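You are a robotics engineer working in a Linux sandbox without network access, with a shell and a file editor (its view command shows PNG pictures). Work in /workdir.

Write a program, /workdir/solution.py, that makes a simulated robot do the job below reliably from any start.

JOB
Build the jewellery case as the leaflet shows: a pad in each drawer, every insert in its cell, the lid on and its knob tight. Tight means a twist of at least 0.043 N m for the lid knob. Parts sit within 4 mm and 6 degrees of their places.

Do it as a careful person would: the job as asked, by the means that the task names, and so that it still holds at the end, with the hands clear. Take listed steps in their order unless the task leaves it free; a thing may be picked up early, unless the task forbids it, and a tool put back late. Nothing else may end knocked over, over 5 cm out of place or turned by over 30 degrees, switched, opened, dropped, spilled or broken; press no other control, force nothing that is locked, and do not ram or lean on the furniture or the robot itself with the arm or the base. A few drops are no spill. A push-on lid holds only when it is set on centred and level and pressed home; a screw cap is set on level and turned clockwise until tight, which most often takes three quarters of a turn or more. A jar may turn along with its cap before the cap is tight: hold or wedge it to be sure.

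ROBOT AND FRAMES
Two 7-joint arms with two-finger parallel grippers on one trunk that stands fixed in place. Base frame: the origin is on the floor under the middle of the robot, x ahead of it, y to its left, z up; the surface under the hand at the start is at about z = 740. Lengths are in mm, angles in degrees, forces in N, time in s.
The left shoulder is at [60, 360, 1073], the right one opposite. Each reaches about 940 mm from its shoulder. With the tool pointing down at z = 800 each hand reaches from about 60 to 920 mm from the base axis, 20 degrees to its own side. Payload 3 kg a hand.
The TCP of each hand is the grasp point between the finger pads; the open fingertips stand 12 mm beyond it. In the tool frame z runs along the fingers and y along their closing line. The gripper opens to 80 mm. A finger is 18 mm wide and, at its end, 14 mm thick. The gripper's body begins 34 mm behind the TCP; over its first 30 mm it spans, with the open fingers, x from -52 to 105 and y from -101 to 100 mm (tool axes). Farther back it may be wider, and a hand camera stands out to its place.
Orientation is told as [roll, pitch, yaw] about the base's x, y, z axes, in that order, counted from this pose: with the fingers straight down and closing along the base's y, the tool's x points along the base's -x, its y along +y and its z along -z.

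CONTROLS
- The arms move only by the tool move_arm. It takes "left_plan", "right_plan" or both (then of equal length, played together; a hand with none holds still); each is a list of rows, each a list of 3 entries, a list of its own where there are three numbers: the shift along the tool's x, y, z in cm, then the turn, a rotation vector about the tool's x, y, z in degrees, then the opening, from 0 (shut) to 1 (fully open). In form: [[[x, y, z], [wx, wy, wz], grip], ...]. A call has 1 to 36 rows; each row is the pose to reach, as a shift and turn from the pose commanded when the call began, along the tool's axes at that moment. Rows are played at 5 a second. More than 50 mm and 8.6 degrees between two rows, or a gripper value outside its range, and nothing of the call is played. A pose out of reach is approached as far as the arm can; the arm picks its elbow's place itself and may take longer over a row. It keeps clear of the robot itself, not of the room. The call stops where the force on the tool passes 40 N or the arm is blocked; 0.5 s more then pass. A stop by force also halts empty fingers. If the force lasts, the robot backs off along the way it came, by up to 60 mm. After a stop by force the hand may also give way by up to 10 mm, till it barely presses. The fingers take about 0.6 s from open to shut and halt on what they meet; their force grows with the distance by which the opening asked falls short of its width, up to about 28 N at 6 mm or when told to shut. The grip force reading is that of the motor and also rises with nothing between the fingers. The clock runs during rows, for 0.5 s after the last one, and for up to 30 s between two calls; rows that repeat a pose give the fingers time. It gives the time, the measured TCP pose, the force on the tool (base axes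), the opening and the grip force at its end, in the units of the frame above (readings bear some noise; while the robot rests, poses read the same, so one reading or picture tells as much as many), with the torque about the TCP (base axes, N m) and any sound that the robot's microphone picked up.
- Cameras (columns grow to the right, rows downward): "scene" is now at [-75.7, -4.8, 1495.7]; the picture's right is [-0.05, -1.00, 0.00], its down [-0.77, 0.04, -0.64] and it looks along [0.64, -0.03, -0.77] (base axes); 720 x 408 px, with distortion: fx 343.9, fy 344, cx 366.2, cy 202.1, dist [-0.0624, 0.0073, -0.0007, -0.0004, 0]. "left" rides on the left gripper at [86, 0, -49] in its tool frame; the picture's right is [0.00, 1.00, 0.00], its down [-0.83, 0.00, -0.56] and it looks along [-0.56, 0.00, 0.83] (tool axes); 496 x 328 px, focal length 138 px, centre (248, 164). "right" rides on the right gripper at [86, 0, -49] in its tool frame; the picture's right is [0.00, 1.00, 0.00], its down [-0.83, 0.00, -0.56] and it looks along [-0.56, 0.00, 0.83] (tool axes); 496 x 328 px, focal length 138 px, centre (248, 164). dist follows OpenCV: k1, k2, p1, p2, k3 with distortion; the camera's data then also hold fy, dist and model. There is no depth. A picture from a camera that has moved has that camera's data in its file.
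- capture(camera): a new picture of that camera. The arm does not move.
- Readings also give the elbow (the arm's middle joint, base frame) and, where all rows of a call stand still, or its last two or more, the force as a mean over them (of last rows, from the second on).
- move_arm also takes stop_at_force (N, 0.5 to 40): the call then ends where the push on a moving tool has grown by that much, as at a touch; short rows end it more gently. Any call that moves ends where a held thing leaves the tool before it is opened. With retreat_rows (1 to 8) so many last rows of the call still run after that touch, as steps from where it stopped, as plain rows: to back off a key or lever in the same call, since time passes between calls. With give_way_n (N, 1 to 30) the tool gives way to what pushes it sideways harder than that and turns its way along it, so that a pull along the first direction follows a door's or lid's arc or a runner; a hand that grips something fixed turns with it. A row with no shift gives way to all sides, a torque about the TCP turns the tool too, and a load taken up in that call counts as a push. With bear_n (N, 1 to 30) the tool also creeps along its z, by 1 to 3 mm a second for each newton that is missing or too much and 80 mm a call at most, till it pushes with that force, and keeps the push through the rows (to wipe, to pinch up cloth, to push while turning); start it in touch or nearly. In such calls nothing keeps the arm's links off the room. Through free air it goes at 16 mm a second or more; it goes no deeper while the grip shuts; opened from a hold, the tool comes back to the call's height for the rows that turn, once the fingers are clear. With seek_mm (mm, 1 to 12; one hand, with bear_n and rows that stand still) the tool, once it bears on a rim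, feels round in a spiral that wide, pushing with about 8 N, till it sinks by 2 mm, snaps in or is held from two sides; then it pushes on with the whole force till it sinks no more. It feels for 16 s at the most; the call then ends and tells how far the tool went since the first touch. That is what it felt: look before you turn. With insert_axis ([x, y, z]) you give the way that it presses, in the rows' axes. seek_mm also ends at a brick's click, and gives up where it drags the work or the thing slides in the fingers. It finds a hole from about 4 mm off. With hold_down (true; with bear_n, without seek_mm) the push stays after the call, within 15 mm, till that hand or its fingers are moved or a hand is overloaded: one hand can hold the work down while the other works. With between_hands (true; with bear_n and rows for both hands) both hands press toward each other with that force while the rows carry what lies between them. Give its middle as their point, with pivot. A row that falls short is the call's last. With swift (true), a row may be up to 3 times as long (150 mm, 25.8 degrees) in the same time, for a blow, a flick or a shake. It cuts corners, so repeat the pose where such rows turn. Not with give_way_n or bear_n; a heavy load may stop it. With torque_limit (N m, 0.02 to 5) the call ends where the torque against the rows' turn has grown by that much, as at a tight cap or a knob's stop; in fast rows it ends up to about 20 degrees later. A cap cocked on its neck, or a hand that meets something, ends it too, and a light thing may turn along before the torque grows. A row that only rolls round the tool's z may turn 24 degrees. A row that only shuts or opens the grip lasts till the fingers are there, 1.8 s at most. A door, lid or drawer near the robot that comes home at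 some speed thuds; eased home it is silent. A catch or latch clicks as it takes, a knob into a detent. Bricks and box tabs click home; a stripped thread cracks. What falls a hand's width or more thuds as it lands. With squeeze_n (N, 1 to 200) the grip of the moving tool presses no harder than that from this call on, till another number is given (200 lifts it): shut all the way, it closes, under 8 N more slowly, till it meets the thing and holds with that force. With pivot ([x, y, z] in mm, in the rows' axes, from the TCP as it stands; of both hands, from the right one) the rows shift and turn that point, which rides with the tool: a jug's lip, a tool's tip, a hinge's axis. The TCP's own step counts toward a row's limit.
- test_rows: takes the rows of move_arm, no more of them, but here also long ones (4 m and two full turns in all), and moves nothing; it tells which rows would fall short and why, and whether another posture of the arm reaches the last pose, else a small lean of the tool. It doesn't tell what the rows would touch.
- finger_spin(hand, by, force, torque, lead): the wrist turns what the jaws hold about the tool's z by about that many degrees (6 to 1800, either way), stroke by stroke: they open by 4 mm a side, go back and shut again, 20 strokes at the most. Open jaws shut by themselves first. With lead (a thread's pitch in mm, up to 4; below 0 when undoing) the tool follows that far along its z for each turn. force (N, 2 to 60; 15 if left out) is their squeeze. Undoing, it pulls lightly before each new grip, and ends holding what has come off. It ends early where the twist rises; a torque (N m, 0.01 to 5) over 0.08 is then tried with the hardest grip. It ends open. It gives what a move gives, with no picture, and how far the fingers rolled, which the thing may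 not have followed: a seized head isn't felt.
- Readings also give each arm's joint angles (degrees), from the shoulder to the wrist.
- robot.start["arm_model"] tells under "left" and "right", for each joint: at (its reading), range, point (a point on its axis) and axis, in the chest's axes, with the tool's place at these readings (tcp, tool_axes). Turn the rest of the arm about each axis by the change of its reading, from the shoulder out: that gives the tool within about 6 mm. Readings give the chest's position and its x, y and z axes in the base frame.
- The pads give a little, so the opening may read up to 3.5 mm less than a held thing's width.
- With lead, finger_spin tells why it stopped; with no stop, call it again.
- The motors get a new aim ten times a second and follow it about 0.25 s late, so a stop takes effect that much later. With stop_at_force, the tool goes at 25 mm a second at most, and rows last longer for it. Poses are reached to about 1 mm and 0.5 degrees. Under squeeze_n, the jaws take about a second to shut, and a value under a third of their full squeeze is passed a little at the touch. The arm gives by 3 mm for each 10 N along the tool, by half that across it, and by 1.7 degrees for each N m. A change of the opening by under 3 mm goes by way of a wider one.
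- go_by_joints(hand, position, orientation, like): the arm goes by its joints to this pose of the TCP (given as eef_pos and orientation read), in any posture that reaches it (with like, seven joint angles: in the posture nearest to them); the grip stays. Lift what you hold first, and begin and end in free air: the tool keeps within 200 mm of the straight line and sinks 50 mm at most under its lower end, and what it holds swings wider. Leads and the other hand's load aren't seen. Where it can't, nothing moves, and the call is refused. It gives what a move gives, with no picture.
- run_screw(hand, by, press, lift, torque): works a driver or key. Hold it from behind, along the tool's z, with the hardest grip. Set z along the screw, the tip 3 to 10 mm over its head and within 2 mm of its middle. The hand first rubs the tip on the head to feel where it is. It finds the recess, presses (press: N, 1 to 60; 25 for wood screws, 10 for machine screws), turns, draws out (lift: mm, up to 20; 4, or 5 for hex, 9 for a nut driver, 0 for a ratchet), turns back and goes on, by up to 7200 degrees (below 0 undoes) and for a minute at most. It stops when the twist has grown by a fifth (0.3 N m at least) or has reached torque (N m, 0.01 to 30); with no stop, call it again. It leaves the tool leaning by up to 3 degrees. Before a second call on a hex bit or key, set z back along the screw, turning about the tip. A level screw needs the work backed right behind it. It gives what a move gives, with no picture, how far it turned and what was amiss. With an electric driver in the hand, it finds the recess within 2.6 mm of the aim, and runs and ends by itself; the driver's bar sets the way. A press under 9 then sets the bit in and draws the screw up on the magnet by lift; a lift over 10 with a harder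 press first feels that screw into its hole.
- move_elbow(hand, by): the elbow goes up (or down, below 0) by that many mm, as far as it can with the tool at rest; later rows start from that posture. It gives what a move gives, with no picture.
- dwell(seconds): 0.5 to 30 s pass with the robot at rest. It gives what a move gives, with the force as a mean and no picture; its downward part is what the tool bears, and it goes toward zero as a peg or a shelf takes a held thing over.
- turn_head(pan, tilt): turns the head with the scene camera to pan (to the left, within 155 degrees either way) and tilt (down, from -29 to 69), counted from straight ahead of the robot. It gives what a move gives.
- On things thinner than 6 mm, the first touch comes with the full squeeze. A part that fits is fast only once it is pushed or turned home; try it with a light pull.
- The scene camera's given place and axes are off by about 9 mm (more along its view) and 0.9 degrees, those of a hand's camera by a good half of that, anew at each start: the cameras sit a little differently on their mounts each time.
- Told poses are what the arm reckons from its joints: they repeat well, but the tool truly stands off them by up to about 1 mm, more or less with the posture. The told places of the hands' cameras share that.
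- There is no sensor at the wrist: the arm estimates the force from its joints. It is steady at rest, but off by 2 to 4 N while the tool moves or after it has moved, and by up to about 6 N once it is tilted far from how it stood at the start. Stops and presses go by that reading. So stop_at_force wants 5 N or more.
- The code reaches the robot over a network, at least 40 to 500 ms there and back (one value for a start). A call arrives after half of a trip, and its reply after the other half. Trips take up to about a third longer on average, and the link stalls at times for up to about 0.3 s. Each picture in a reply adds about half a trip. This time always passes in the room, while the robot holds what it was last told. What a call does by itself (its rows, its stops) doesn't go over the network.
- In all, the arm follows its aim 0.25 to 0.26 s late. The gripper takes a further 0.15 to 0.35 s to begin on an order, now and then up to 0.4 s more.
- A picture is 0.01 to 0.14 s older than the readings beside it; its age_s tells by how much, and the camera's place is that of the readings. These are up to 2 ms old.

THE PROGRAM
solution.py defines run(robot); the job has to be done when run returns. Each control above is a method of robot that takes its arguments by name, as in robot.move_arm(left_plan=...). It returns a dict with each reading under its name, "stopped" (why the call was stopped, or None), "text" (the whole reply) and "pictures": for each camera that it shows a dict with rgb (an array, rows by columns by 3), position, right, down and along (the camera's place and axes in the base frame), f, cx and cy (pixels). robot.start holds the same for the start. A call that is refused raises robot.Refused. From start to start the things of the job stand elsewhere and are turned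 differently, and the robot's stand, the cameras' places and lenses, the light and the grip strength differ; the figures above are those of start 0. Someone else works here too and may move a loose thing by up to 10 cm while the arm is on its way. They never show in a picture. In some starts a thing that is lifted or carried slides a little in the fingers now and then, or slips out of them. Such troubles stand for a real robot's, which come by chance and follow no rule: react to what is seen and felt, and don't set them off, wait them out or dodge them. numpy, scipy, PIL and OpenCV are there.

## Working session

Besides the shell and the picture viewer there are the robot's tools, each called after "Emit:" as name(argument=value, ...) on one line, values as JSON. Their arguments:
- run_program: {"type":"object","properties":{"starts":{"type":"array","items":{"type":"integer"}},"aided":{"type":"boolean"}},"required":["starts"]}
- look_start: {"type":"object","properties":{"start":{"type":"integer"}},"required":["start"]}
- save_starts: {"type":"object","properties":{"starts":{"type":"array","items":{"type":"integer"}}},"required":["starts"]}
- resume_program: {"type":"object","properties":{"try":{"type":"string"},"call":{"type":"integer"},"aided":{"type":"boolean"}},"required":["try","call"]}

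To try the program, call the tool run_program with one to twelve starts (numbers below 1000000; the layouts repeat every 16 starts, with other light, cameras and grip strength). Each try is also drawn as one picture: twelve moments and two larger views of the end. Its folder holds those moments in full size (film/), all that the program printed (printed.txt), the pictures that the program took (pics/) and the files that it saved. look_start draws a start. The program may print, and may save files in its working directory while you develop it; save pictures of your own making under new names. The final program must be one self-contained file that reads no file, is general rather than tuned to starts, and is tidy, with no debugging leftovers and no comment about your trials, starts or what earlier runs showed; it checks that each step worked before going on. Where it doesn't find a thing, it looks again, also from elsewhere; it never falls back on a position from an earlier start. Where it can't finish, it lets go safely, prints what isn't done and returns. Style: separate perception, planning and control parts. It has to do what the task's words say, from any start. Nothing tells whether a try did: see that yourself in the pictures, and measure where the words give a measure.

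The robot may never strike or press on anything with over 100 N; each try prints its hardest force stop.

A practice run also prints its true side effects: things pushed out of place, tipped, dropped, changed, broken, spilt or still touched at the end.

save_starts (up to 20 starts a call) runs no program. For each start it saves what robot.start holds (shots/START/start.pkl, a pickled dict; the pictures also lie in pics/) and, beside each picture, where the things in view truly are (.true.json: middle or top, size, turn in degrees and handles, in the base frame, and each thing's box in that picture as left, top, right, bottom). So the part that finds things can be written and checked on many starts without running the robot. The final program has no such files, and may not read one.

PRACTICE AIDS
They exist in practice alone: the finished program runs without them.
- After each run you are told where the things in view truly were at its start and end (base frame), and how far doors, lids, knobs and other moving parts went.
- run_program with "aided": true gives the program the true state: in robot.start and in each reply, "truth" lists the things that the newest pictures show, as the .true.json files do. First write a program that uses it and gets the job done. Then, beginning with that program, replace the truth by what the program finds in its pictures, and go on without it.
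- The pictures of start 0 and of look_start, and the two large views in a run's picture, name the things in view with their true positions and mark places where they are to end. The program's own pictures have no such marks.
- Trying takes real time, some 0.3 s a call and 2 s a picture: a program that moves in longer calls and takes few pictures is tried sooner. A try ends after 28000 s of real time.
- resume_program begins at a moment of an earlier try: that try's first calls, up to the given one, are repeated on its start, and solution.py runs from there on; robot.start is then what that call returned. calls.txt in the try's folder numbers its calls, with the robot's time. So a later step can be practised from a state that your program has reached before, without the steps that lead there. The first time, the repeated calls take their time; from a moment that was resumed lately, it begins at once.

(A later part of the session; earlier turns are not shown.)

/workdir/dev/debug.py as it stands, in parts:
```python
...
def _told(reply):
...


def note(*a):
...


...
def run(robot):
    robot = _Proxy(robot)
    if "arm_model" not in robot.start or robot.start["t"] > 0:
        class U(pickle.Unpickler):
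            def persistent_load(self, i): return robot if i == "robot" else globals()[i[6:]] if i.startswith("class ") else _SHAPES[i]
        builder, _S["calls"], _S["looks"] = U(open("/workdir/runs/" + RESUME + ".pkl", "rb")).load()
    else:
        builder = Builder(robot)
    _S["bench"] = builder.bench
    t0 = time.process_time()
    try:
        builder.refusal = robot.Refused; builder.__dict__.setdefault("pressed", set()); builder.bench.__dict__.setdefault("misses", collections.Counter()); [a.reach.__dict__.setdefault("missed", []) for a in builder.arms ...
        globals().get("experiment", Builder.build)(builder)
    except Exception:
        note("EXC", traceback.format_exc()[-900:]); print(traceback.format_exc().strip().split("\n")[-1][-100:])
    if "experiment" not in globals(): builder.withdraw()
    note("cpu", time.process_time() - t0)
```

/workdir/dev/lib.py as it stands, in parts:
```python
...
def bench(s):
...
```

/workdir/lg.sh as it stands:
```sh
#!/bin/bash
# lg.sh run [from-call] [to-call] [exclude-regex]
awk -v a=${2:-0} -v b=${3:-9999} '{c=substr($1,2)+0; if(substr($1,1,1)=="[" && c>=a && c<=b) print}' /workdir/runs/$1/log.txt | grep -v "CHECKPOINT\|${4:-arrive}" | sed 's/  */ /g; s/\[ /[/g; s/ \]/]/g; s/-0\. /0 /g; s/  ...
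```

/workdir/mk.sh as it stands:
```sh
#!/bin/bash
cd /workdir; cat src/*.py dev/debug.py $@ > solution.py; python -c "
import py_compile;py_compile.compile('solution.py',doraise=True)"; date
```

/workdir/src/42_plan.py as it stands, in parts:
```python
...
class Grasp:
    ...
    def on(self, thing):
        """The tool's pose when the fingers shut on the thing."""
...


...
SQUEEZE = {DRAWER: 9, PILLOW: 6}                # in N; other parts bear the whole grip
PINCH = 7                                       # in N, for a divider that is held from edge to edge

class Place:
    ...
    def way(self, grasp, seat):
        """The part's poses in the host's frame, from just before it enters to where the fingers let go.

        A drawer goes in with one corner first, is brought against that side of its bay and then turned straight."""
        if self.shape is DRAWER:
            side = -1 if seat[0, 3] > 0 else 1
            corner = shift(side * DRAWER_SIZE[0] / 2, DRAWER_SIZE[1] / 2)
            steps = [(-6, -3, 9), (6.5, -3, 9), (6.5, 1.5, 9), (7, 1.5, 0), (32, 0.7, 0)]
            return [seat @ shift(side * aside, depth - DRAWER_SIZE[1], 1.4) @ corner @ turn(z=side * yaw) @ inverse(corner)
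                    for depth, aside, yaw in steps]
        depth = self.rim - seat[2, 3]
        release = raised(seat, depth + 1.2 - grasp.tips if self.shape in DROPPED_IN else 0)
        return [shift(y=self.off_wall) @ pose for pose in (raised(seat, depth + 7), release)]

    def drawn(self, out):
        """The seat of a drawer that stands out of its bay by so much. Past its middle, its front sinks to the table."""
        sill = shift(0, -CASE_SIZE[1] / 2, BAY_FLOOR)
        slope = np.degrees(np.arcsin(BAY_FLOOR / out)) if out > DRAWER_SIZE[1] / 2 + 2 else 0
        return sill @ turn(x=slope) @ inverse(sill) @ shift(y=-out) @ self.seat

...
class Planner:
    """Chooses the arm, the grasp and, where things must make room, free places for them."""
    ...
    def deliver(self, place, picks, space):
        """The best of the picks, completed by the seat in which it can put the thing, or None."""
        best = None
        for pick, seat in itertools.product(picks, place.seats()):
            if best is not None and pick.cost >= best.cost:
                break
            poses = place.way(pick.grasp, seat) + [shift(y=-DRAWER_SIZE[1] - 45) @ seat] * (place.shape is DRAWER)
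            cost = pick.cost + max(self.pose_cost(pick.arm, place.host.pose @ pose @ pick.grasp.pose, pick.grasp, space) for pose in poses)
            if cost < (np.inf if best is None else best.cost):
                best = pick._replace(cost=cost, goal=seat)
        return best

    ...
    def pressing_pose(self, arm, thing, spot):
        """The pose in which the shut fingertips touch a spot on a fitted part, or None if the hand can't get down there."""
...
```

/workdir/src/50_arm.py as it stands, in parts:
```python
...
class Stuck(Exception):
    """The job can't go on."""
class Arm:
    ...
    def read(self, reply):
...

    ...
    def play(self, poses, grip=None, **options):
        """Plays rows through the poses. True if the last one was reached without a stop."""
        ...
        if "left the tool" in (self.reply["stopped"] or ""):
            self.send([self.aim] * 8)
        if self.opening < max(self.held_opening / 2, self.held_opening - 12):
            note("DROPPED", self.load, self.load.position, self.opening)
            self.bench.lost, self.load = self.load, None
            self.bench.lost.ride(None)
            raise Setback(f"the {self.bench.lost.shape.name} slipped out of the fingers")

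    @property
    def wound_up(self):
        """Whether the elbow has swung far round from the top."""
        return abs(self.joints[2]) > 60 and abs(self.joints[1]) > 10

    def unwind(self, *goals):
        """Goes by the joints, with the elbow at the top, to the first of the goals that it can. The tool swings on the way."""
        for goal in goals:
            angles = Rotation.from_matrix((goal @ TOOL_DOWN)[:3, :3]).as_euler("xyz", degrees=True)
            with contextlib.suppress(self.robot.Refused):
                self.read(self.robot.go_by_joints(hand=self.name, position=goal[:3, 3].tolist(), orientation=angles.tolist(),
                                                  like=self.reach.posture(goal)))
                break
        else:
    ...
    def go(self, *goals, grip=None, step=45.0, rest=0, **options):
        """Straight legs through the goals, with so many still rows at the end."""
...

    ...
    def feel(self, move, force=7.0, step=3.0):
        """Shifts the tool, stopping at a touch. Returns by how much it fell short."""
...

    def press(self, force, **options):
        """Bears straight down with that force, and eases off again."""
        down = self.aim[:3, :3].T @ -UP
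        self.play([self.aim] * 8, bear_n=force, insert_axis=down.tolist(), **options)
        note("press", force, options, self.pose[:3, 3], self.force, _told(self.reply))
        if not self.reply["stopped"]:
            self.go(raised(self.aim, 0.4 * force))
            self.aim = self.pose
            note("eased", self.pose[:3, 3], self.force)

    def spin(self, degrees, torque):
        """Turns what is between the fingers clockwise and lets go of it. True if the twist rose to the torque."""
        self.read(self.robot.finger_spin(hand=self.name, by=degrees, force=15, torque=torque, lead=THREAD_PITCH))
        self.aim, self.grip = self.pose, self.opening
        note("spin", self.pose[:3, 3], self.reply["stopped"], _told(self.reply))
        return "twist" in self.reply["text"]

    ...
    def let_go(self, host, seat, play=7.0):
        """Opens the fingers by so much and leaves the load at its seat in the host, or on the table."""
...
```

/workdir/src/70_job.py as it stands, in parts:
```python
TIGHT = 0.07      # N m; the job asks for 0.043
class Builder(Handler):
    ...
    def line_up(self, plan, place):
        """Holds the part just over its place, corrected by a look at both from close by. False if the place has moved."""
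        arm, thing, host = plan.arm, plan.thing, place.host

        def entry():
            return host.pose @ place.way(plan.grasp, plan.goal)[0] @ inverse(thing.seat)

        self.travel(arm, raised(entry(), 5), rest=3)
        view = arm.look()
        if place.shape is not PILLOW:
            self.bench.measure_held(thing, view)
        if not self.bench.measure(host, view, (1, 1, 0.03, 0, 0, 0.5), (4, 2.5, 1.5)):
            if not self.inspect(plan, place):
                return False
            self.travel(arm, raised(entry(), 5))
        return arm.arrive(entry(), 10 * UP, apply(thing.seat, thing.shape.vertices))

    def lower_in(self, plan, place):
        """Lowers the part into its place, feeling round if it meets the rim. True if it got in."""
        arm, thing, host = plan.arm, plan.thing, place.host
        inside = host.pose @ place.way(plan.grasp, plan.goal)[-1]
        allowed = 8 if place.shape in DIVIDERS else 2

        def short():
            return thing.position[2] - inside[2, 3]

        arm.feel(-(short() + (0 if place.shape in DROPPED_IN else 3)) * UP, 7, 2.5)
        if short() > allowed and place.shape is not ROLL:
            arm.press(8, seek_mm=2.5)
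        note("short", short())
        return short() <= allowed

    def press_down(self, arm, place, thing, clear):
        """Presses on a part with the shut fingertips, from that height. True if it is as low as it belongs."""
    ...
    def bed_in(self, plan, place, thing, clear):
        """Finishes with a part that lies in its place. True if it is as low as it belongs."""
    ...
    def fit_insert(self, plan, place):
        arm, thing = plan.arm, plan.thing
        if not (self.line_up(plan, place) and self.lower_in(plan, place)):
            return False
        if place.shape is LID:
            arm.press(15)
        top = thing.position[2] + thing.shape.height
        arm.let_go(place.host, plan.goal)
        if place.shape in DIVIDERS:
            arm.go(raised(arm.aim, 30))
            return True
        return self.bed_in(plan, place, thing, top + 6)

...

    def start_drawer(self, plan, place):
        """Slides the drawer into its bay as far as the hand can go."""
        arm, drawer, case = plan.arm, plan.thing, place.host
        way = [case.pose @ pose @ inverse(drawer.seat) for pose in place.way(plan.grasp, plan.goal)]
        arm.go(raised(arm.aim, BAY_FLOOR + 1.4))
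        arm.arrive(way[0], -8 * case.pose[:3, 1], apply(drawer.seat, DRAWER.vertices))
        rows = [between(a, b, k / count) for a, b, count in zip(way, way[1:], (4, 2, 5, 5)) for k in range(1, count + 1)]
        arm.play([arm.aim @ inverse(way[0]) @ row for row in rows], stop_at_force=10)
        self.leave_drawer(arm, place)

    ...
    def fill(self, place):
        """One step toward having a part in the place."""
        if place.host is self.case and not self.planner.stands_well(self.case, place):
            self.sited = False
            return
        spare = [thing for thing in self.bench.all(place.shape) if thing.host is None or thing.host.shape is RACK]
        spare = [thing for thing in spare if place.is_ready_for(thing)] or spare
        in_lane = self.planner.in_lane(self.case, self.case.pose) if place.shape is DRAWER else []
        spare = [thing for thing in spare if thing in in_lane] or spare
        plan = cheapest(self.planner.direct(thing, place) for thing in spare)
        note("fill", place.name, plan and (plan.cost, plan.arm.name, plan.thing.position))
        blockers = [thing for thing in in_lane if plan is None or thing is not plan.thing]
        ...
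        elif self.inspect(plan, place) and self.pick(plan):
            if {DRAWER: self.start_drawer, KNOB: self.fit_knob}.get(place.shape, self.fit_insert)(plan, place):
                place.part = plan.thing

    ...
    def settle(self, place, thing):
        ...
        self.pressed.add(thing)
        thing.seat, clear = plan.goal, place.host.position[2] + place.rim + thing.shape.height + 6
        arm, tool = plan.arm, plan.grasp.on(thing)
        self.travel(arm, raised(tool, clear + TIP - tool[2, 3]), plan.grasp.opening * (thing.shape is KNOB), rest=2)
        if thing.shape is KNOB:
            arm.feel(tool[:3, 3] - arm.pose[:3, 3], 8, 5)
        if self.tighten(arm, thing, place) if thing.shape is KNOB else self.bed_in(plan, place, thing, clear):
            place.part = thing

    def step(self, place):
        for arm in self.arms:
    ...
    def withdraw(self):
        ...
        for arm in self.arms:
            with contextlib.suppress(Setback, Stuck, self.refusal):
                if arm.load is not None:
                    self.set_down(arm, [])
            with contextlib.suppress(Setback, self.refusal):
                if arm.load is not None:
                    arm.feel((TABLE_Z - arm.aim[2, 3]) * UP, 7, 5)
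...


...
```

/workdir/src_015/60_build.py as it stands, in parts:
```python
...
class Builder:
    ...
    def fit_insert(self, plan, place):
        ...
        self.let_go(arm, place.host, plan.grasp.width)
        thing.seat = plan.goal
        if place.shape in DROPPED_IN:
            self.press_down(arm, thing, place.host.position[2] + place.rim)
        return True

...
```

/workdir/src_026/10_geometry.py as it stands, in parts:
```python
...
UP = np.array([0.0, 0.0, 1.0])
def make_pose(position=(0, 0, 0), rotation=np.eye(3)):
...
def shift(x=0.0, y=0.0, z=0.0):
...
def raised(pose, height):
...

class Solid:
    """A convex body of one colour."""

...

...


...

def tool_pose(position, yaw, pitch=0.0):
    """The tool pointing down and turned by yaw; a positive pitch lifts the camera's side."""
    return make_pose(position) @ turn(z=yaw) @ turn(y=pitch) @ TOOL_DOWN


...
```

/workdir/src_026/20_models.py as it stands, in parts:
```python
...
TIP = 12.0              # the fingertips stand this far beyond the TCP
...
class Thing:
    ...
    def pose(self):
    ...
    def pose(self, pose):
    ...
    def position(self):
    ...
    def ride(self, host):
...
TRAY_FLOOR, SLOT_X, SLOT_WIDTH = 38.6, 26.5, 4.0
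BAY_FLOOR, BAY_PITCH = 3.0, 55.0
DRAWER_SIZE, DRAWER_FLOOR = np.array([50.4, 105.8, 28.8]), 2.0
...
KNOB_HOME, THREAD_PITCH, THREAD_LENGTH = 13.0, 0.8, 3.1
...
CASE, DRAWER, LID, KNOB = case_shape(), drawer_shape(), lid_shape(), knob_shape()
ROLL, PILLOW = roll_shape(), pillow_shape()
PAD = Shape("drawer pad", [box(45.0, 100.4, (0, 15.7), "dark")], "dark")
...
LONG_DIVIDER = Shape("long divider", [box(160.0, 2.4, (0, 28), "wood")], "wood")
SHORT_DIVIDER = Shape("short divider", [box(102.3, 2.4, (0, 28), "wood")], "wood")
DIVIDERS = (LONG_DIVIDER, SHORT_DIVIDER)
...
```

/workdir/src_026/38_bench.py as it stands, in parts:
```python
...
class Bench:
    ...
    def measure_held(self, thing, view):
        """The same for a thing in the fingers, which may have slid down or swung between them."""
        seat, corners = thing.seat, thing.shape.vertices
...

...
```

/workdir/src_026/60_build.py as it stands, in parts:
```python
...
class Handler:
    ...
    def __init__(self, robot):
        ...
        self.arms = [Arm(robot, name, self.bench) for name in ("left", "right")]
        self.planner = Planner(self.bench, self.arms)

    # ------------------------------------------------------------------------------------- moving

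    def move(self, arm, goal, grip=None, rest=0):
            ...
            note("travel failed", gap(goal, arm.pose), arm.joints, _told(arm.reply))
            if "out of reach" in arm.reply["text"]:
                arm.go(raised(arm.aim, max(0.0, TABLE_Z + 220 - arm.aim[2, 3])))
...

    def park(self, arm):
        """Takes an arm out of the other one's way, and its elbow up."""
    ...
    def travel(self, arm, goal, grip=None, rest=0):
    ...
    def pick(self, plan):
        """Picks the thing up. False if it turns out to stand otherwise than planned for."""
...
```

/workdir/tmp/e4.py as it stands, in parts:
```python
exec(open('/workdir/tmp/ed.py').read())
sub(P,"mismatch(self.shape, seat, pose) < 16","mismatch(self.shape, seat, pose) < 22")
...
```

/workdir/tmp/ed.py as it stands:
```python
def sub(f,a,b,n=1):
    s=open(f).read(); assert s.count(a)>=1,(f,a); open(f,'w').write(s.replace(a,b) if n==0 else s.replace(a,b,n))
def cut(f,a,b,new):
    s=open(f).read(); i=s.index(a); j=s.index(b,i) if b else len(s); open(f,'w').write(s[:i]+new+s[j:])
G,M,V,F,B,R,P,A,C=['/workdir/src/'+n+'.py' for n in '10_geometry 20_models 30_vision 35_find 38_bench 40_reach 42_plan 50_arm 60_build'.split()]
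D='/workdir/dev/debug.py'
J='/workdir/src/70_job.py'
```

View /workdir/tmp/o.png

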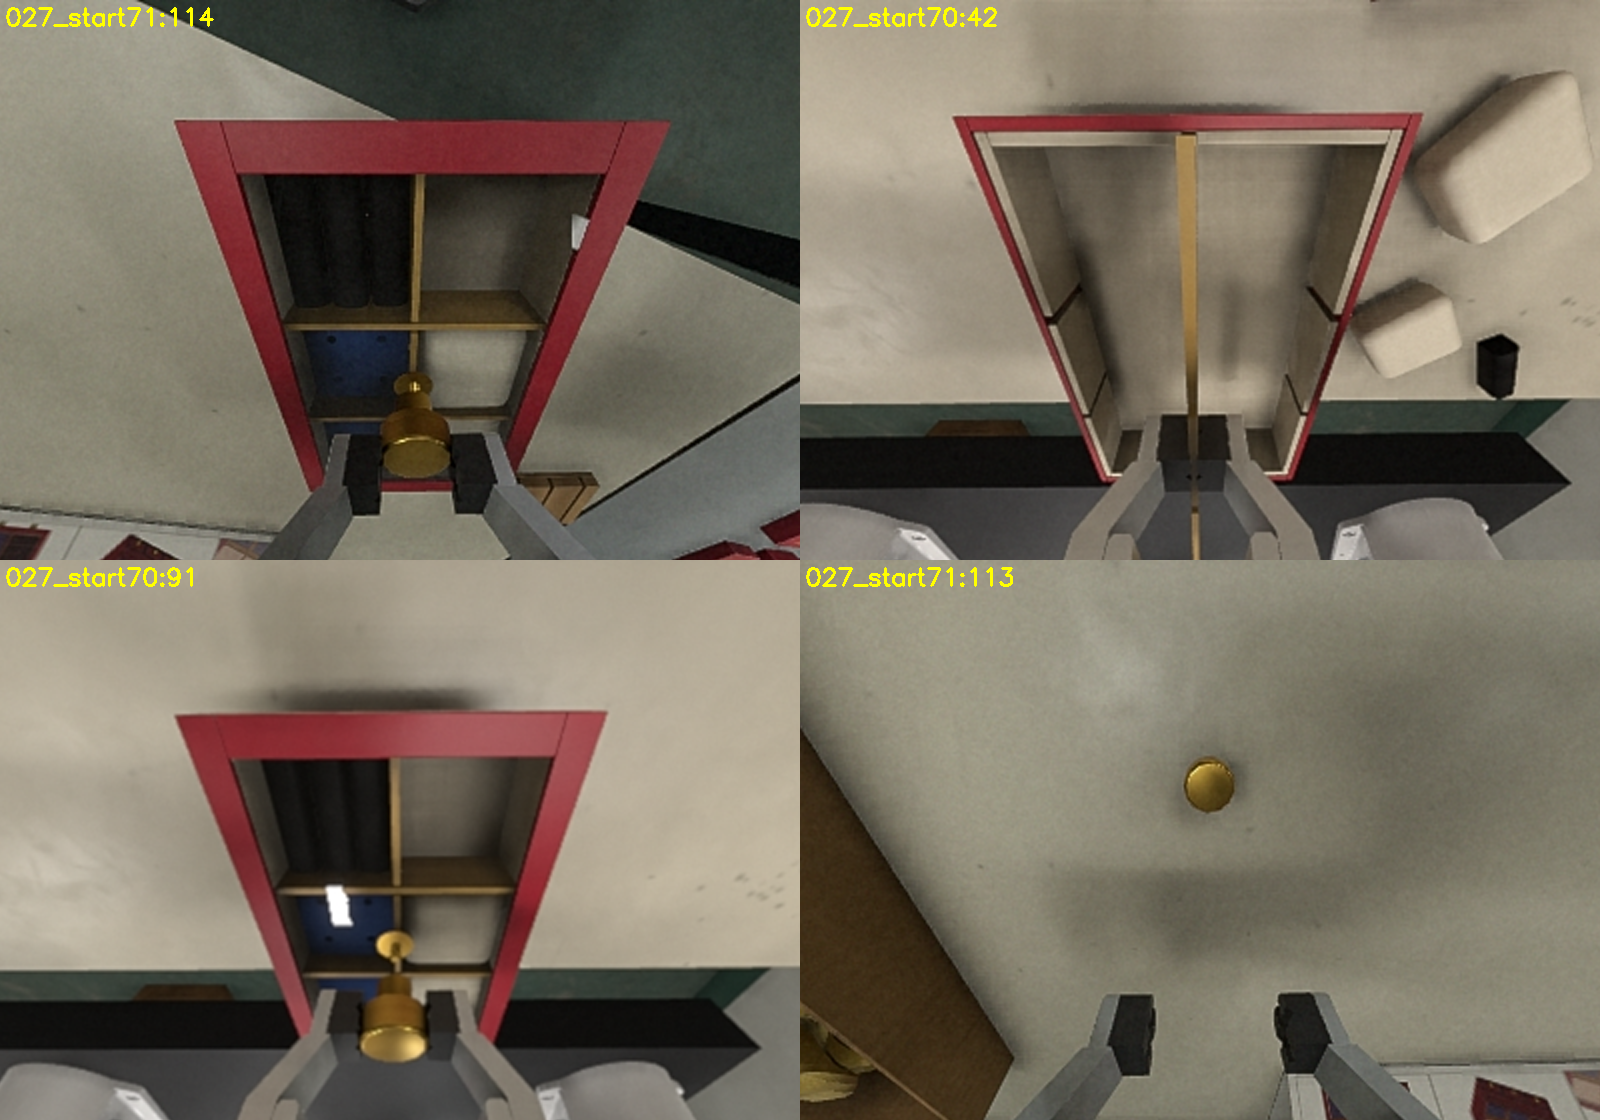

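```bash
cd /workdir && cat > tmp/e.py <<'EOF'
exec(open('/workdir/tmp/ed.py').read())
cut(A,'''    def press(self, force, **options):''','''    def spin(''','''    def press(self, force):
        """Pushes straight down till the push has grown by that force, and eases off again."""
        start = self.pose
        self.feel(-0.4 * force * UP, force, 1.5)
        self.go(start)

    def seek(self):
        """Bears lightly on a rim and feels round for the way in."""
        down = self.aim[:3, :3].T @ -UP
        self.play([self.aim] * 8, bear_n=8, insert_axis=down.tolist(), seek_mm=2.5)
        note("seek", self.pose[:3, 3], self.force, _told(self.reply))
        if not self.reply["stopped"]:
            self.go(raised(self.aim, 3))
            self.aim = self.pose

''')
sub(J,'''        allowed = 8 if place.shape in DIVIDERS else 2
''','''        allowed = SLIDE.get(place.shape, 2)
''')
sub(J,'''arm.press(8, seek_mm=2.5)''','''arm.seek()''')
sub(J,'''        if place.shape is not PILLOW:
            self.bench.measure_held''','''        if place.shape in (PAD, LID):
            self.bench.measure_held''')
sub(B,'''"""The same for a thing in the fingers, which may have slid down or swung between them."""''','''"""The same for a wide thing in the fingers, which may have slid down or swung between them."""''')
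sub(P,'''PINCH = 7 ''','''SLIDE = {LONG_DIVIDER: 8, SHORT_DIVIDER: 8, KNOB: 14}      # how far a part may have slid down unseen in the fingers
PINCH = 7 ''')
sub(P,'''(raised(seat, depth + 7), release)]''','''(raised(seat, depth + 7 + SLIDE.get(self.shape, 0) / 2), release)]''')
sub(P,'''    def drawn(self, out):''','''    def approaches(self):
        """The poses in the host's frame round a drawer's threshold, at which the hand has to be able to take it."""
        offsets = [(-5, 16), (5, 16), (0, 45)] * (self.shape is DRAWER)
        return [shift(x, -DRAWER_SIZE[1] - y, -BAY_FLOOR) @ self.seat for x, y in offsets]

    def drawn(self, out):''')
sub(P,'''place.way(pick.grasp, seat) + [shift(y=-DRAWER_SIZE[1] - 45) @ seat] * (place.shape is DRAWER)''','''place.way(pick.grasp, seat) + place.approaches()''')
cut(J,'''        top = thing.position[2] + thing.shape.height
        arm.let_go(place.host, plan.goal)''','''    def start_drawer''','''        top = max(thing.position[2], (place.host.position[2] + place.rim) * (place.shape in DIVIDERS)) + thing.shape.height
        arm.let_go(place.host, plan.goal)
        return self.bed_in(plan, place, thing, top + 6)

    def fit_knob(self, plan, place):
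        if not (self.line_up(plan, place) and self.lower_in(plan, place)):
            return False
        plan.arm.let_go(place.host, plan.goal)
        return self.tighten(plan, place, plan.thing)

    def tighten(self, plan, place, knob):
        """Brings the open fingers down round the knob on its stud and turns it. True if it is tight and all the way down."""
        arm, top = plan.arm, knob.position[2] + KNOB.height
        arm.feel((plan.grasp.on(knob)[2, 3] - arm.pose[2, 3] - 0.3) * UP, 8, 5)
        centre, knob.seat = arm.pose[:3, 3], shift(z=KNOB_HOME)
        for _ in range(8):
            tight = arm.spin(360, TIGHT)
            arm.go(make_pose(centre, arm.aim[:3, :3]), rest=2)
            tight = tight and arm.spin(90, TIGHT)
            if tight:
                break
        else:
            self.bench.lost = knob
        return self.press_down(arm, place, knob, top + 6) and tight

''')
cut(J,'''        if thing.shape is KNOB:
            arm.feel(tool''','''            place.part = thing

    def step''','''        if self.tighten(plan, place, thing) if thing.shape is KNOB else self.bed_in(plan, place, thing, clear):
''')
sub(C,'''        self.planner = Planner(self.bench, self.arms)
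''','''        self.planner = Planner(self.bench, self.arms)
        self.knocks = 0
''')
sub(C,'''            if "out of reach" in arm.reply["text"]:''','''            if "force" in (arm.reply["stopped"] or ""):
                self.knocks += 1
                if self.knocks > 3:
                    raise Stuck(f"the {arm.name} arm runs into something that isn't seen")
                break
            if "out of reach" in arm.reply["text"]:''')
sub(J,'''            with contextlib.suppress(Setback, self.refusal):
                self.park(arm)''','''            with contextlib.suppress(Setback, Stuck, self.refusal):
                self.park(arm)''')
sub(D,'''builder.refusal = robot.Refused;''','''builder.refusal = robot.Refused; builder.__dict__.setdefault("knocks", 0);''')
EOF
python tmp/e.py && ./mk.sh && sed -n 44,135p src/70_job.py; grep -h "] spin\|] short" runs/027_start70/log.txt | cut -c1-250 | tail -8; grep -h "STOPPED" runs/0[12]*/log.txt | sed 's/.*hand): //' | cut -c1-40 | sort | uniq -c | sort -rn | head -20
```

```text
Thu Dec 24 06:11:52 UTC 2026

    def lower_in(self, plan, place):
        """Lowers the part into its place, feeling round if it meets the rim. True if it got in."""
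        arm, thing, host = plan.arm, plan.thing, place.host
        inside = host.pose @ place.way(plan.grasp, plan.goal)[-1]
        allowed = SLIDE.get(place.shape, 2)

        def short():
            return thing.position[2] - inside[2, 3]

        arm.feel(-(short() + (0 if place.shape in DROPPED_IN else 3)) * UP, 7, 2.5)
        if short() > allowed and place.shape is not ROLL:
            arm.seek()
        note("short", short())
        return short() <= allowed

    def press_down(self, arm, place, thing, clear):
        """Presses on a part with the shut fingertips, from that height. True if it is as low as it belongs."""
        top = thing.position + place.host.pose[:3, :3] @ (0, 2 * place.off_wall, thing.shape.height - 2 * (thing.shape is PILLOW))
        touch = self.planner.pressing_pose(arm, thing, top)
        arm.go(raised(arm.aim, clear + TIP - arm.aim[2, 3]))
        if touch is None:
            return True
        arm.go(raised(touch, clear - top[2]), grip=0, rest=4)
        for force in (7, 12):
            arm.feel((touch[2, 3] - 3 - arm.pose[2, 3]) * UP, force, 3)
            excess = arm.pose[2, 3] - touch[2, 3]
            if excess < 1.6:
                break
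        note("excess", thing, excess)
        arm.go(raised(arm.aim, clear + TIP - arm.aim[2, 3]))
        if excess > 2.6:
            thing.ride(None)
            self.bench.lost = thing
        return excess <= 2.6

    def nudge(self, plan, place, thing):
        """Pushes the first ring roll against the front wall with the shut fingertips, to leave room for the others."""
        arm, back, slack = plan.arm, place.host.pose[:3, 1], 8.5
        beside, height = make_pose((ROLL.size[1] / 2 + 9 + slack) * back) @ plan.grasp.on(thing), place.rim - TRAY_FLOOR + 6
        arm.go(raised(beside, height), rest=1)
        if arm.feel(-height * UP, 7, 5) < 3:
            arm.feel(-(slack + 0.6) * back, 7, 3)
            arm.go(make_pose(3 * back) @ arm.aim)
        arm.go(raised(arm.aim, height))

    def bed_in(self, plan, place, thing, clear):
        """Finishes with a part that lies in its place. True if it is as low as it belongs."""
        done = self.press_down(plan.arm, place, thing, clear)
        if done and place.off_wall > 0:
            self.nudge(plan, place, thing)
        return done

    def fit_insert(self, plan, place):
        arm, thing = plan.arm, plan.thing
        if not (self.line_up(plan, place) and self.lower_in(plan, place)):
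            return False
        if place.shape is LID:
            arm.press(15)
        top = max(thing.position[2], (place.host.position[2] + place.rim) * (place.shape in DIVIDERS)) + thing.shape.height
        arm.let_go(place.host, plan.goal)
        return self.bed_in(plan, place, thing, top + 6)

    def fit_knob(self, plan, place):
        if not (self.line_up(plan, place) and self.lower_in(plan, place)):
            return False
        plan.arm.let_go(place.host, plan.goal)
        return self.tighten(plan, place, plan.thing)

    def tighten(self, plan, place, knob):
        """Brings the open fingers down round the knob on its stud and turns it. True if it is tight and all the way down."""
        arm, top = plan.arm, knob.position[2] + KNOB.height
        arm.feel((plan.grasp.on(knob)[2, 3] - arm.pose[2, 3] - 0.3) * UP, 8, 5)
        centre, knob.seat = arm.pose[:3, 3], shift(z=KNOB_HOME)
        for _ in range(8):
            tight = arm.spin(360, TIGHT)
            arm.go(make_pose(centre, arm.aim[:3, :3]), rest=2)
            tight = tight and arm.spin(90, TIGHT)
            if tight:
                break
        else:
            self.bench.lost = knob
        return self.press_down(arm, place, knob, top + 6) and tight

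    def start_drawer(self, plan, place):
        """Slides the drawer into its bay as far as the hand can go."""
        arm, drawer, case = plan.arm, plan.thing, place.host
        way = [case.pose @ pose @ inverse(drawer.seat) for pose in place.way(plan.grasp, plan.goal)]
        arm.go(raised(arm.aim, BAY_FLOOR + 1.4))
        arm.arrive(way[0], -8 * case.pose[:3, 1], apply(drawer.seat, DRAWER.vertices))
        rows = [between(a, b, k / count) for a, b, count in zip(way, way[1:], (4, 2, 5, 5)) for k in range(1, count + 1)]
        arm.play([arm.aim @ inverse(way[0]) @ row for row in rows], stop_at_force=10)
[460 872] short 0.25
[493 931] short -0.62
[513 968] short 0.50
[514 988] spin [400.6 -82.3 833.4] None (stops so far: 2, the hardest at 40 N,fingers rolled: 360.0,strokes: 3)
[516 1017] spin [401.5 -82.4 833. ] None (stops so far: 2, the hardest at 40 N,fingers rolled: 360.0,strokes: 3)
[518 1056] spin [401.  -82.8 834.4] None (stops so far: 2, the hardest at 40 N,fingers rolled: 360.0,strokes: 5)
[520 1093] spin [401.2 -82.6 833.3] the twist at the wrist rose to the torque asked for (stops so far: 2, the hardest at 40 N,fingers rolled: 316.0,strokes: 4,stopped: the twist at the wrist rose to the torque asked for)
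[522 1106] spin [401.6 -82.4 833.5] the twist at the wrist rose to the torque asked for (stops so far: 2, the hardest at 40 N,fingers rolled: 2.0,strokes: 2,stopped: the twist at the wrist rose to the torque asked for)
    173 the force on the tool passed its limit a
     28 the held thing left the tool; the comman
     11 it sank and bears again, or is held from
```

```bash
cd /workdir && cat > tmp/e.py <<'EOF'
exec(open('/workdir/tmp/ed.py').read())
sub(P,'''    def approaches(self):''','''    @property
    def headroom(self):
        """The height at which the fingertips clear the part even if it has stayed on the rim."""
        return self.host.position[2] + self.rim + self.shape.height + 6

    def approaches(self):''')
cut(J,'''    def press_down(''','''    def start_drawer''','''    def press_down(self, arm, place, thing):
        """Presses on a part with the shut fingertips. True if it is as low as it belongs."""
        top = thing.position + place.host.pose[:3, :3] @ (0, 2 * place.off_wall, thing.shape.height - 2 * (thing.shape is PILLOW))
        touch = self.planner.pressing_pose(arm, thing, top)
        arm.go(at_height(arm.aim, place.headroom + TIP))
        if touch is None:
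            return True
        arm.go(at_height(touch, place.headroom + TIP), grip=0, rest=4)
        for force in (7, 12):
            arm.feel((touch[2, 3] - 3 - arm.pose[2, 3]) * UP, force, 3)
            excess = arm.pose[2, 3] - touch[2, 3]
            if excess < 1.6:
                break
        note("excess", thing, excess)
        arm.go(at_height(arm.aim, place.headroom + TIP))
        if excess > 2.6:
            thing.ride(None)
            self.bench.lost = thing
        return excess <= 2.6

    def nudge(self, plan, place):
        """Pushes the first ring roll against the front wall with the shut fingertips, to leave room for the others."""
        arm, back, slack = plan.arm, place.host.pose[:3, 1], 8.5
        beside, height = make_pose((ROLL.size[1] / 2 + 9 + slack) * back) @ plan.grasp.on(plan.thing), place.rim - TRAY_FLOOR + 6
        arm.go(raised(beside, height), rest=1)
        if arm.feel(-height * UP, 7, 5) < 3:
            arm.feel(-(slack + 0.6) * back, 7, 3)
            arm.go(make_pose(3 * back) @ arm.aim)
        arm.go(raised(arm.aim, height))

    def tighten(self, plan, place):
        """Brings the open fingers down round the knob on its stud and turns it. True if the twist rose and stays up."""
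        arm, knob = plan.arm, plan.thing
        arm.feel((plan.grasp.on(knob)[2, 3] - arm.pose[2, 3] - 0.3) * UP, 8, 5)
        centre, knob.seat = arm.pose[:3, 3], shift(z=KNOB_HOME)
        for _ in range(8):
            tight = arm.spin(360, TIGHT)
            arm.go(make_pose(centre, arm.aim[:3, :3]), rest=2)
            if tight and arm.spin(90, TIGHT):
                return True
        self.bench.lost = knob
        return False

    def secure(self, plan, place):
        """Finishes with a part that lies in its place. True if it is as it belongs."""
        tight = place.shape is not KNOB or self.tighten(plan, place)
        down = self.press_down(plan.arm, place, plan.thing)
        if down and place.off_wall > 0:
            self.nudge(plan, place)
        return tight and down

    def fit_insert(self, plan, place):
        """Puts the held part in its place from above. True if that worked."""
        if not (self.line_up(plan, place) and self.lower_in(plan, place)):
            return False
        if place.shape is LID:
            plan.arm.press(15)
        plan.arm.let_go(place.host, plan.goal)
        return self.secure(plan, place)

''')
sub(J,'''            if {DRAWER: self.start_drawer, KNOB: self.fit_knob}.get(place.shape, self.fit_insert)(plan, place):
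                place.part = plan.thing''','''            if place.shape is DRAWER:
                self.start_drawer(plan, place)
            elif self.fit_insert(plan, place):
                place.part = plan.thing''')
cut(J,'''        thing.seat, clear = plan.goal''','''            place.part = thing

    def step''','''        thing.seat = plan.goal
        self.travel(plan.arm, at_height(plan.grasp.on(thing), place.headroom + TIP), plan.grasp.opening * (thing.shape is KNOB), rest=2)
        if self.secure(plan._replace(thing=thing), place):
''')
sub(G,'''class Solid:''','''def at_height(pose, z):
    return raised(pose, z - pose[2, 3])


class Solid:''')
sub(G,'''


def tool_pose''','''

def tool_pose''')
EOF
python tmp/e.py; ./mk.sh; W=170 ./lg.sh 027_start71 23 60 "JOINTS\|arrive" | head -40; echo; W=170 ./lg.sh 027_start71 225 345 "JOINTS\|arrive\|feel" 
```

```text
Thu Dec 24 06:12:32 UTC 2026
23 site 14 12.69 ([560. 60.],15.00)
23 aside drawer (3.72,right,[760. -175.])
25 standing drawer 0.98 [-0.39 -0.26 0 0 0 -0.09] v10
27 feel [0.15 0.22 -16.5] [0.7 -0.1 -17.1] [0.8 0.6 -0.2] False
28 grip drawer 1.50 1.80 24.20
30 feel [0 0 -12.3] [0. 0 -12.4] [1.9 0.1 -0.6] False
35 standing case 0.67 [0.12 -0.32 0 0 0 0.02] v11
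37 feel [-0.27 -0.09 -29.7] [0.3 0.1 -29.2] [-1.4 -0.3 0.4] False
38 grip case 5.90 6 26.00
41 feel [0 0 -12.3] [-0.3 -0.2 0.] [-1.9 -0.4 -1.4] True
43 TRUE jewellery case tool-axes [-1.23 -0.72 13.72] yaw 0.00 tilt 1
43 SETBACK something is in the case's way
45 feel [0 0 -25.3] [-0.2 0.5 -9.2] [0.2 0.5 -1.5] True
56 fallen 350.13 0.95 ([546.8 367.32 774.3],0.00)

226 standing case 0.91 [0.97 0.01 0 0 0 0.46] v43
226 out 75.50
229 grip drawer 49.20 50.40 7.50
230 drawer in [-55.9 -34.86 1.51] [0.6 -2.2 2.2] None
234 standing case 0.01 [-0.27 3.05 0 0 0 -2.87] v44
234 search case ([555.53 80.16 740.])
234 SETBACK the case has moved
236 standing case 0.91 [0.02 0.01 0 0 0 -0.06] v45
236 out 55.00
239 grip drawer 49.60 50.40 7.30
240 drawer in [-56.65 -34.12 1.28] [-0.3 0.8 0.1] None
244 standing case 0.90 [-0.4 0.42 0 0 0 -0.21] v46
244 out 30.00
250 standing case 0.07 [4.13 -3.38 0 0 0 -5.32] v47
250 search case ([557.42 97.62 740.])
250 SETBACK the case has moved
252 standing case 0.90 [-0.26 0.19 0 0 0 -0.06] v48
252 out 21.50
258 standing case 0.90 [0.82 1.56 0 0 0 -0.76] v49
258 out 0.00
258 fill a drawer in its bay None
258 aside drawer (1.41,left,[535. 365.])
261 standing drawer 0.96 [0.48 -0.15 0 0 0 -0.17] v50
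264 grip drawer 49.60 50.40 7.50
268 fill a drawer in its bay (1.05,left,[535. 365. 740.])
271 standing drawer 0.94 [-0.56 -0.31 0 0 0 0.04] v51
274 grip drawer 49.60 50.40 7.90
279 fill a drawer in its bay (0.40,right,[626.25 -17.44 740.])
282 standing case 0.92 [0.07 -0.04 0 0 0 -0.13] v52
282 search drawer ([628.89 -18.3 740.])
284 standing drawer 0.96 [-0.4 -0.54 0 0 0 -0.33] v53
287 grip drawer 49.60 50.40 7.60
294 drawer in [54.16 -76.03 3.99] [-0.1 0 0.2] None
298 standing case 0.92 [-0.94 0.19 0 0 0 -0.42] v54
298 out 74.50
301 grip drawer 49.20 50.40 7.60
302 drawer in [53.78 -34.13 0.63] [0.6 0.3 2.5] None
306 standing case 0.02 [-2.94 6.47 0 0 0 4.68] v55
306 search case ([548.71 130.82 740.])
306 SETBACK the case has moved
308 standing case 0.92 [-0.06 0 0 0 0 0.12] v56
308 out 67.50
311 grip drawer 49.60 50.40 7.70
312 drawer in [53.49 -34.95 0.5] [-0.1 -1.1 3.8] None
316 standing case 0.01 [-2.69 2.4 0 0 0 3.54] v57
316 search case ([540.91 151.93 740.])
316 SETBACK the case has moved
318 standing case 0.92 [0.32 0.19 0 0 0 0.05] v58
318 out 56.00
321 grip drawer 49.60 50.40 7.30
322 drawer in [53.15 -34.66 0.68] [1.1 -2.2 3.2] None
326 standing case 0.90 [-3.18 7.96 0 0 0 2.63] v59
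326 out 41.00
332 standing case 0.92 [-0.8 6.99 0 0 0 3.59] v60
332 out -0.50
332 fill the long divider (0.00,left,[694.95 411.13 745.])
335 standing case 0.97 [-0.3 1.2 0 0 0 0.12] v61
337 measure rack 0.26 [0.95 2.05 0 0 0 1.05] v62
337 measure long divider 0.23 [0. -0.16 0 0.02 0 -0.25] v62
339 pick failed
340 fill the long divider (0.00,left,[694.95 411.13 745.])
343 standing case 0.93 [-0.26 -0.09 0 0 0 -0.04] v63
```

```bash
cd /workdir && W=170 ./lg.sh 027_start68 23 36 "JOINTS\|arrive"; echo; W=170 ./lg.sh 027_start70 462 484 "JOINTS\|arrive"; echo; W=170 ./lg.sh 027_start70 270 335 "JOINTS\|arrive"
```

```text
23 site 14 12.97 ([580. 120.],105.00)
23 aside drawer pad (3.07,right,[550. -325.])
25 standing drawer pad 1.00 [-0.45 -0.22 0 0 0 -0.19] v10
27 feel [-0.2 0.08 -17.88] [0.7 -0.4 -5.3] [0.6 -1.5 -0.3] True
27 pick failed
28 aside drawer pad (3.33,right,[550. -325.])
30 standing drawer pad 0.00 [-0.55 0 0 0 0 0.04] v11
30 search drawer pad ([643.51 21.43 740.])
30 aside drawer pad (2.69,right,[550. -325.])
32 standing drawer pad 1.00 [0.04 -0.06 0 0 0 0.05] v12
34 feel [1.67 0.19 -17.38] [1.7 0.9 -17.1] [0.4 0.2 0.5] False
35 grip drawer pad 44.40 45.00 21.60

464 feel [0 0 -35.25] [-0.7 -0.4 -31.5] [-0.1 0 2.6] True
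464 excess watch pillow 0.75
465 fill the lid (0.00,right,[589.25 -224.27 740.])
467 standing case 0.98 [0.15 -0.07 0 0 0 -0.02] v82
469 standing lid 0.99 [-0.45 -0.19 0 0 0 -0.11] v83
471 feel [-0.08 -0.38 -12.6] [0. 0.2 -12.7] [-0.6 1.2 1.6] False
472 grip lid 0.00 5 21.70
473 pick failed
474 fill the lid (0.25,right,[589.52 -224.68 740.])
476 standing case 0.96 [0.21 0.25 0 0 0 0.] v84
478 standing lid 0.00 [-0.24 0 0 0 0 0.12] v85
478 search lid ([628.27 -274.17 740.])
478 fill the lid (0.22,right,[628.27 -274.17 740.])
480 standing case 0.92 [-0.45 -0.11 0 0 0 -0.02] v86
482 standing lid 0.99 [0.76 -0.17 0 0 0 0.04] v87
484 feel [-0.39 -0.49 -12.3] [-0.4 -0.7 -11.8] [-1.2 0.3 1.1] False

270 standing case 0.98 [-0.07 -0.1 0 0 0 0.24] v49
273 standing ring roll 1.00 [-0.02 -0.46 0 0 0 -1.18] v50
275 feel [0.58 -0.18 -16.8] [0.5 0 -16.8] [0.7 -0.4 -0.2] False
276 grip ring roll 47.70 48.10 28.20
279 TRUE ring roll tool-axes [1.13 -0.42 -1.95] yaw 0.60 tilt 0
279 measure ring roll 0.95 [0.01 0 -2.27 0 0.29 0.] v51
279 measure case 0.95 [0.14 -0.21 0 0 0 0.14] v51
281 feel [0 0 -11.33] [-0.1 0 -9.1] [-0.4 1.2 2.7] False
281 short 2.23
283 feel [0 0 -25.3] [0. -0.3 -24.1] [0. 0.4 0.7] True
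285 fill a ring roll (0.00,left,[460. 50. 740.])
287 standing case 0.98 [-0.2 0.12 0 0 0 -0.13] v52
289 standing ring roll 1.00 [-0.28 0.83 0 0 0 0.01] v53
291 feel [0.38 -0.63 -16.9] [0.5 -0.8 -16.8] [0.4 0.3 0.6] False
292 grip ring roll 47.70 48.10 27.80
294 TRUE ring roll tool-axes [1.33 -0.19 -0.55] yaw 0.10 tilt 0
294 measure ring roll 0.77 [0. 0 -0.86 0 -0.11 -0.] v54
294 measure case 0.92 [0.27 0.18 0.01 0 0 0.13] v54
296 feel [0 0 -11.46] [0.2 -0.3 -11.2] [0.1 -0.5 0.1] False
296 short 0.26
300 feel [0 0 -34.16] [-0.1 -0.4 -29.3] [-0.3 1.4 0.3] True
301 feel [0 0 -4.86] [0. 0.1 -0.5] [-3. 4.2 10.6] False
301 excess ring roll 1.36
304 feel [0 0 -36.] [0. 0 -36.3] [0.2 0 -0.2] False
305 feel [0.02 9.1 -0.] [-0.2 8.8 0.] [0. -1.7 -0.8] False
307 fill a ring roll None
307 aside ring roll (0.41,right,[400. -385.])
311 standing ring roll 0.78 [-0.15 0.08 0 0 0 2.37] v55
313 feel [0.64 -0.45 -20.1] [0.4 -1.2 -19.8] [0.1 0 0.7] False
314 grip ring roll 14.40 14.50 27.90
316 feel [0 0 -12.3] [-0.2 0.5 -12.4] [-0.3 0.2 0.4] False
318 fill a ring roll (0.00,right,[400. -385. 740.])
321 standing case 0.98 [-0.36 -1.39 0 0 0 0.06] v56
323 standing ring roll 1.00 [0.5 0.43 0 0 0 -0.02] v57
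325 feel [0.18 -0.09 -17.3] [-0.1 -0.3 -17.2] [-0.6 0 0.] False
326 grip ring roll 47.70 48.10 27.70
328 TRUE ring roll tool-axes [0.65 0.08 -0.75] yaw 0.30 tilt 0
328 measure ring roll 1.00 [0. 0 -0.58 0 -0.29 -0.] v58
328 measure case 0.94 [0.41 0.29 0 0 0 -0.16] v58
334 feel [0 0 -11.76] [0.1 -0.2 -11.2] [-0.1 0.6 0.1] False
334 short 0.56
```

```bash
cd /workdir && cat > tmp/dr.py <<'EOF'
import re,glob,numpy as np
num=lambda s:[float(x) for x in re.findall(r'-?\d+\.?\d*',s)]
for f in sorted(glob.glob('/workdir/runs/02*_start*/log.txt')):
    L=open(f).read().split('\n'); out=[]
    for k,l in enumerate(L):
        if 'drawer in [' in l:
            v=num(l.split('drawer in')[1])
            if v[1]>-45:
                o=next((x for x in L[k:] if '] out ' in x),'out nan').split()[-1]; j=next((x for x in L[k:] if 'JOINTS' in x),'JOINTS x').split('JOINTS ')[1]
                out.append('%s z%.1f f%.0f out%s'%(j[0],v[2],v[5],o[:-3])+('!!' if float(o)>37 else ''))
    print(f.split('/')[-2],' | '.join(out))
EOF
python tmp/dr.py; grep JOINTS runs/027_start71/log.txt | sed -n 42,60p
```

```text
020_start18 
021_start32 l z3.4 f1 out28 | l z3.7 f-0 out29 | l z3.5 f1 out28
021_start33 
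021_start34 l z3.9 f-0 out30 | l z3.9 f1 out30 | l z3.7 f1 out29
021_start35 l z3.3 f0 out30 | l z3.7 f1 out29 | l z3.8 f0 out29
021_start36 
021_start37 l z3.8 f2 out29 | l z4.4 f0 out28 | l z3.8 f1 out28
021_start38 l z3.7 f0 out30 | l z4.0 f-1 out31 | l z3.9 f-1 out28
021_start39 r z3.7 f2 out30 | r z3.7 f2 out30 | r z3.9 f1 out29
021_start40 l z5.0 f1 out28 | l z4.7 f-1 out28 | l z4.2 f-0 out28
021_start41 r z4.9 f1 out29 | r z4.9 f1 out30 | r z5.4 f2 out29
021_start42 l z3.3 f0 out28 | l z3.6 f0 out28 | l z3.8 f-1 out27
021_start43 l z3.9 f0 out29 | l z3.7 f-0 out29 | l z3.7 f1 out29
022_start44 l z4.8 f0 out29 | l z4.5 f0 out29 | l z2.9 f3 out37!!
022_start45 l z3.7 f1 out32 | l z3.8 f1 out29 | l z3.6 f-1 out28
022_start46 r z5.5 f-0 out30 | r z5.3 f0 out32 | r z4.8 f-2 out30
022_start47 l z3.5 f1 out29 | r z3.8 f-1 out29 | l z3.7 f-1 out29
022_start48 l z3.9 f1 out28 | l z3.6 f-1 out30 | l z4.3 f1 out30
022_start49 l z3.7 f1 out29 | l z4.1 f-1 out29 | l z3.8 f-0 out29
022_start50 l z3.7 f-1 out29 | l z3.5 f-1 out29 | l z3.8 f-0 out29
022_start51 l z3.9 f0 out28 | l z4.1 f-1 out29 | l z4.2 f0 out28
022_start52 l z3.5 f-0 out29 | l z3.6 f-1 out28 | l z4.4 f-0 out30
022_start53 l z3.8 f-1 out28 | l z4.9 f-1 out29 | l z4.7 f-2 out29
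022_start54 l z5.2 f1 out29 | l z5.5 f2 out35 | l z5.1 f-1 out29
022_start55 r z4.5 f0 out31 | r z4.5 f-1 out30 | r z4.6 f-0 out30
024_start56 l z4.1 f-1 out29 | l z4.2 f-1 out29 | l z3.9 f-1 out30
024_start57 r z3.3 f2 out29 | r z4.4 f-1 out29 | r z3.9 f-1 out29
024_start58 l z4.2 f-0 out29 | l z3.6 f1 out28 | l z3.9 f0 out28
024_start59 l z3.8 f-2 out28 | l z3.5 f-1 out28 | l z4.3 f-2 out28
024_start60 l z4.3 f1 out28 | l z4.8 f1 out29 | l z3.6 f-1 out30
024_start61 l z4.2 f-1 out29 | l z3.8 f-2 out29 | l z3.8 f-1 out29
024_start62 l z3.8 f1 out28 | l z3.4 f2 out28 | l z3.3 f1 out27
024_start63 l z5.0 f-1 out29 | l z4.8 f0 out30 | l z3.9 f0 out28
024_start64 r z4.8 f1 out29 | r z4.7 f1 out32 | r z4.3 f-1 out28
024_start65 l z3.9 f-2 out29 | l z4.4 f0 out30 | l z3.7 f-1 out29
024_start66 l z3.8 f3 out30 | l z3.8 f2 out28 | l z3.9 f1 out29
024_start67 l z4.5 f-0 out29 | l z4.0 f0 out29 | l z4.5 f1 out29
027_start68 l z3.4 f0 out31 | l z3.2 f0 out31
027_start69 l z3.3 f-0 out29 | l z3.6 f-2 out29 | l z3.6 f-0 out29
027_start70 l z4.3 f-2 out30 | l z4.2 f-1 out29 | l z3.5 f-2 out29
027_start71 r z3.3 f3 out33 | r z1.5 f2 out55!! | r z1.3 f0 out30 | r z0.6 f2 out67!! | r z0.5 f4 out56!! | r z0.7 f3 out41!!
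[212 460] JOINTS right (24,24,18,118,-12,39,-63)
[214 463] JOINTS right (18,23,15,123,-11,34,-63)
[226 481] JOINTS right (24,24,16,118,-10,38,-57)
[234 493] JOINTS right (26,24,13,118,-8,38,-59)
[236 495] JOINTS right (29,25,13,115,-9,39,-54)
[244 508] JOINTS right (29,25,12,115,-8,39,-55)
[250 517] JOINTS right (31,25,11,115,-7,39,-55)
[252 518] JOINTS right (33,27,10,112,-7,41,-48)
[258 527] JOINTS right (34,27,9,112,-6,41,-49)
[261 535] JOINTS left (-31,4,35,155,-6,21,-79)
[271 554] JOINTS left (-5,13,2,139,-1,27,56)
[282 582] JOINTS right (34,46,6,79,-5,55,-44)
[284 584] JOINTS right (26,38,8,97,-6,45,-59)
[298 606] JOINTS right (31,41,8,87,-7,51,-53)
[306 619] JOINTS right (32,41,7,88,-6,51,-53)
[308 621] JOINTS right (34,44,8,82,-7,54,-55)
[316 633] JOINTS right (35,44,7,82,-6,53,-55)
[318 635] JOINTS right (36,47,8,78,-7,55,-56)
[326 648] JOINTS right (37,47,7,78,-6,55,-57)
```

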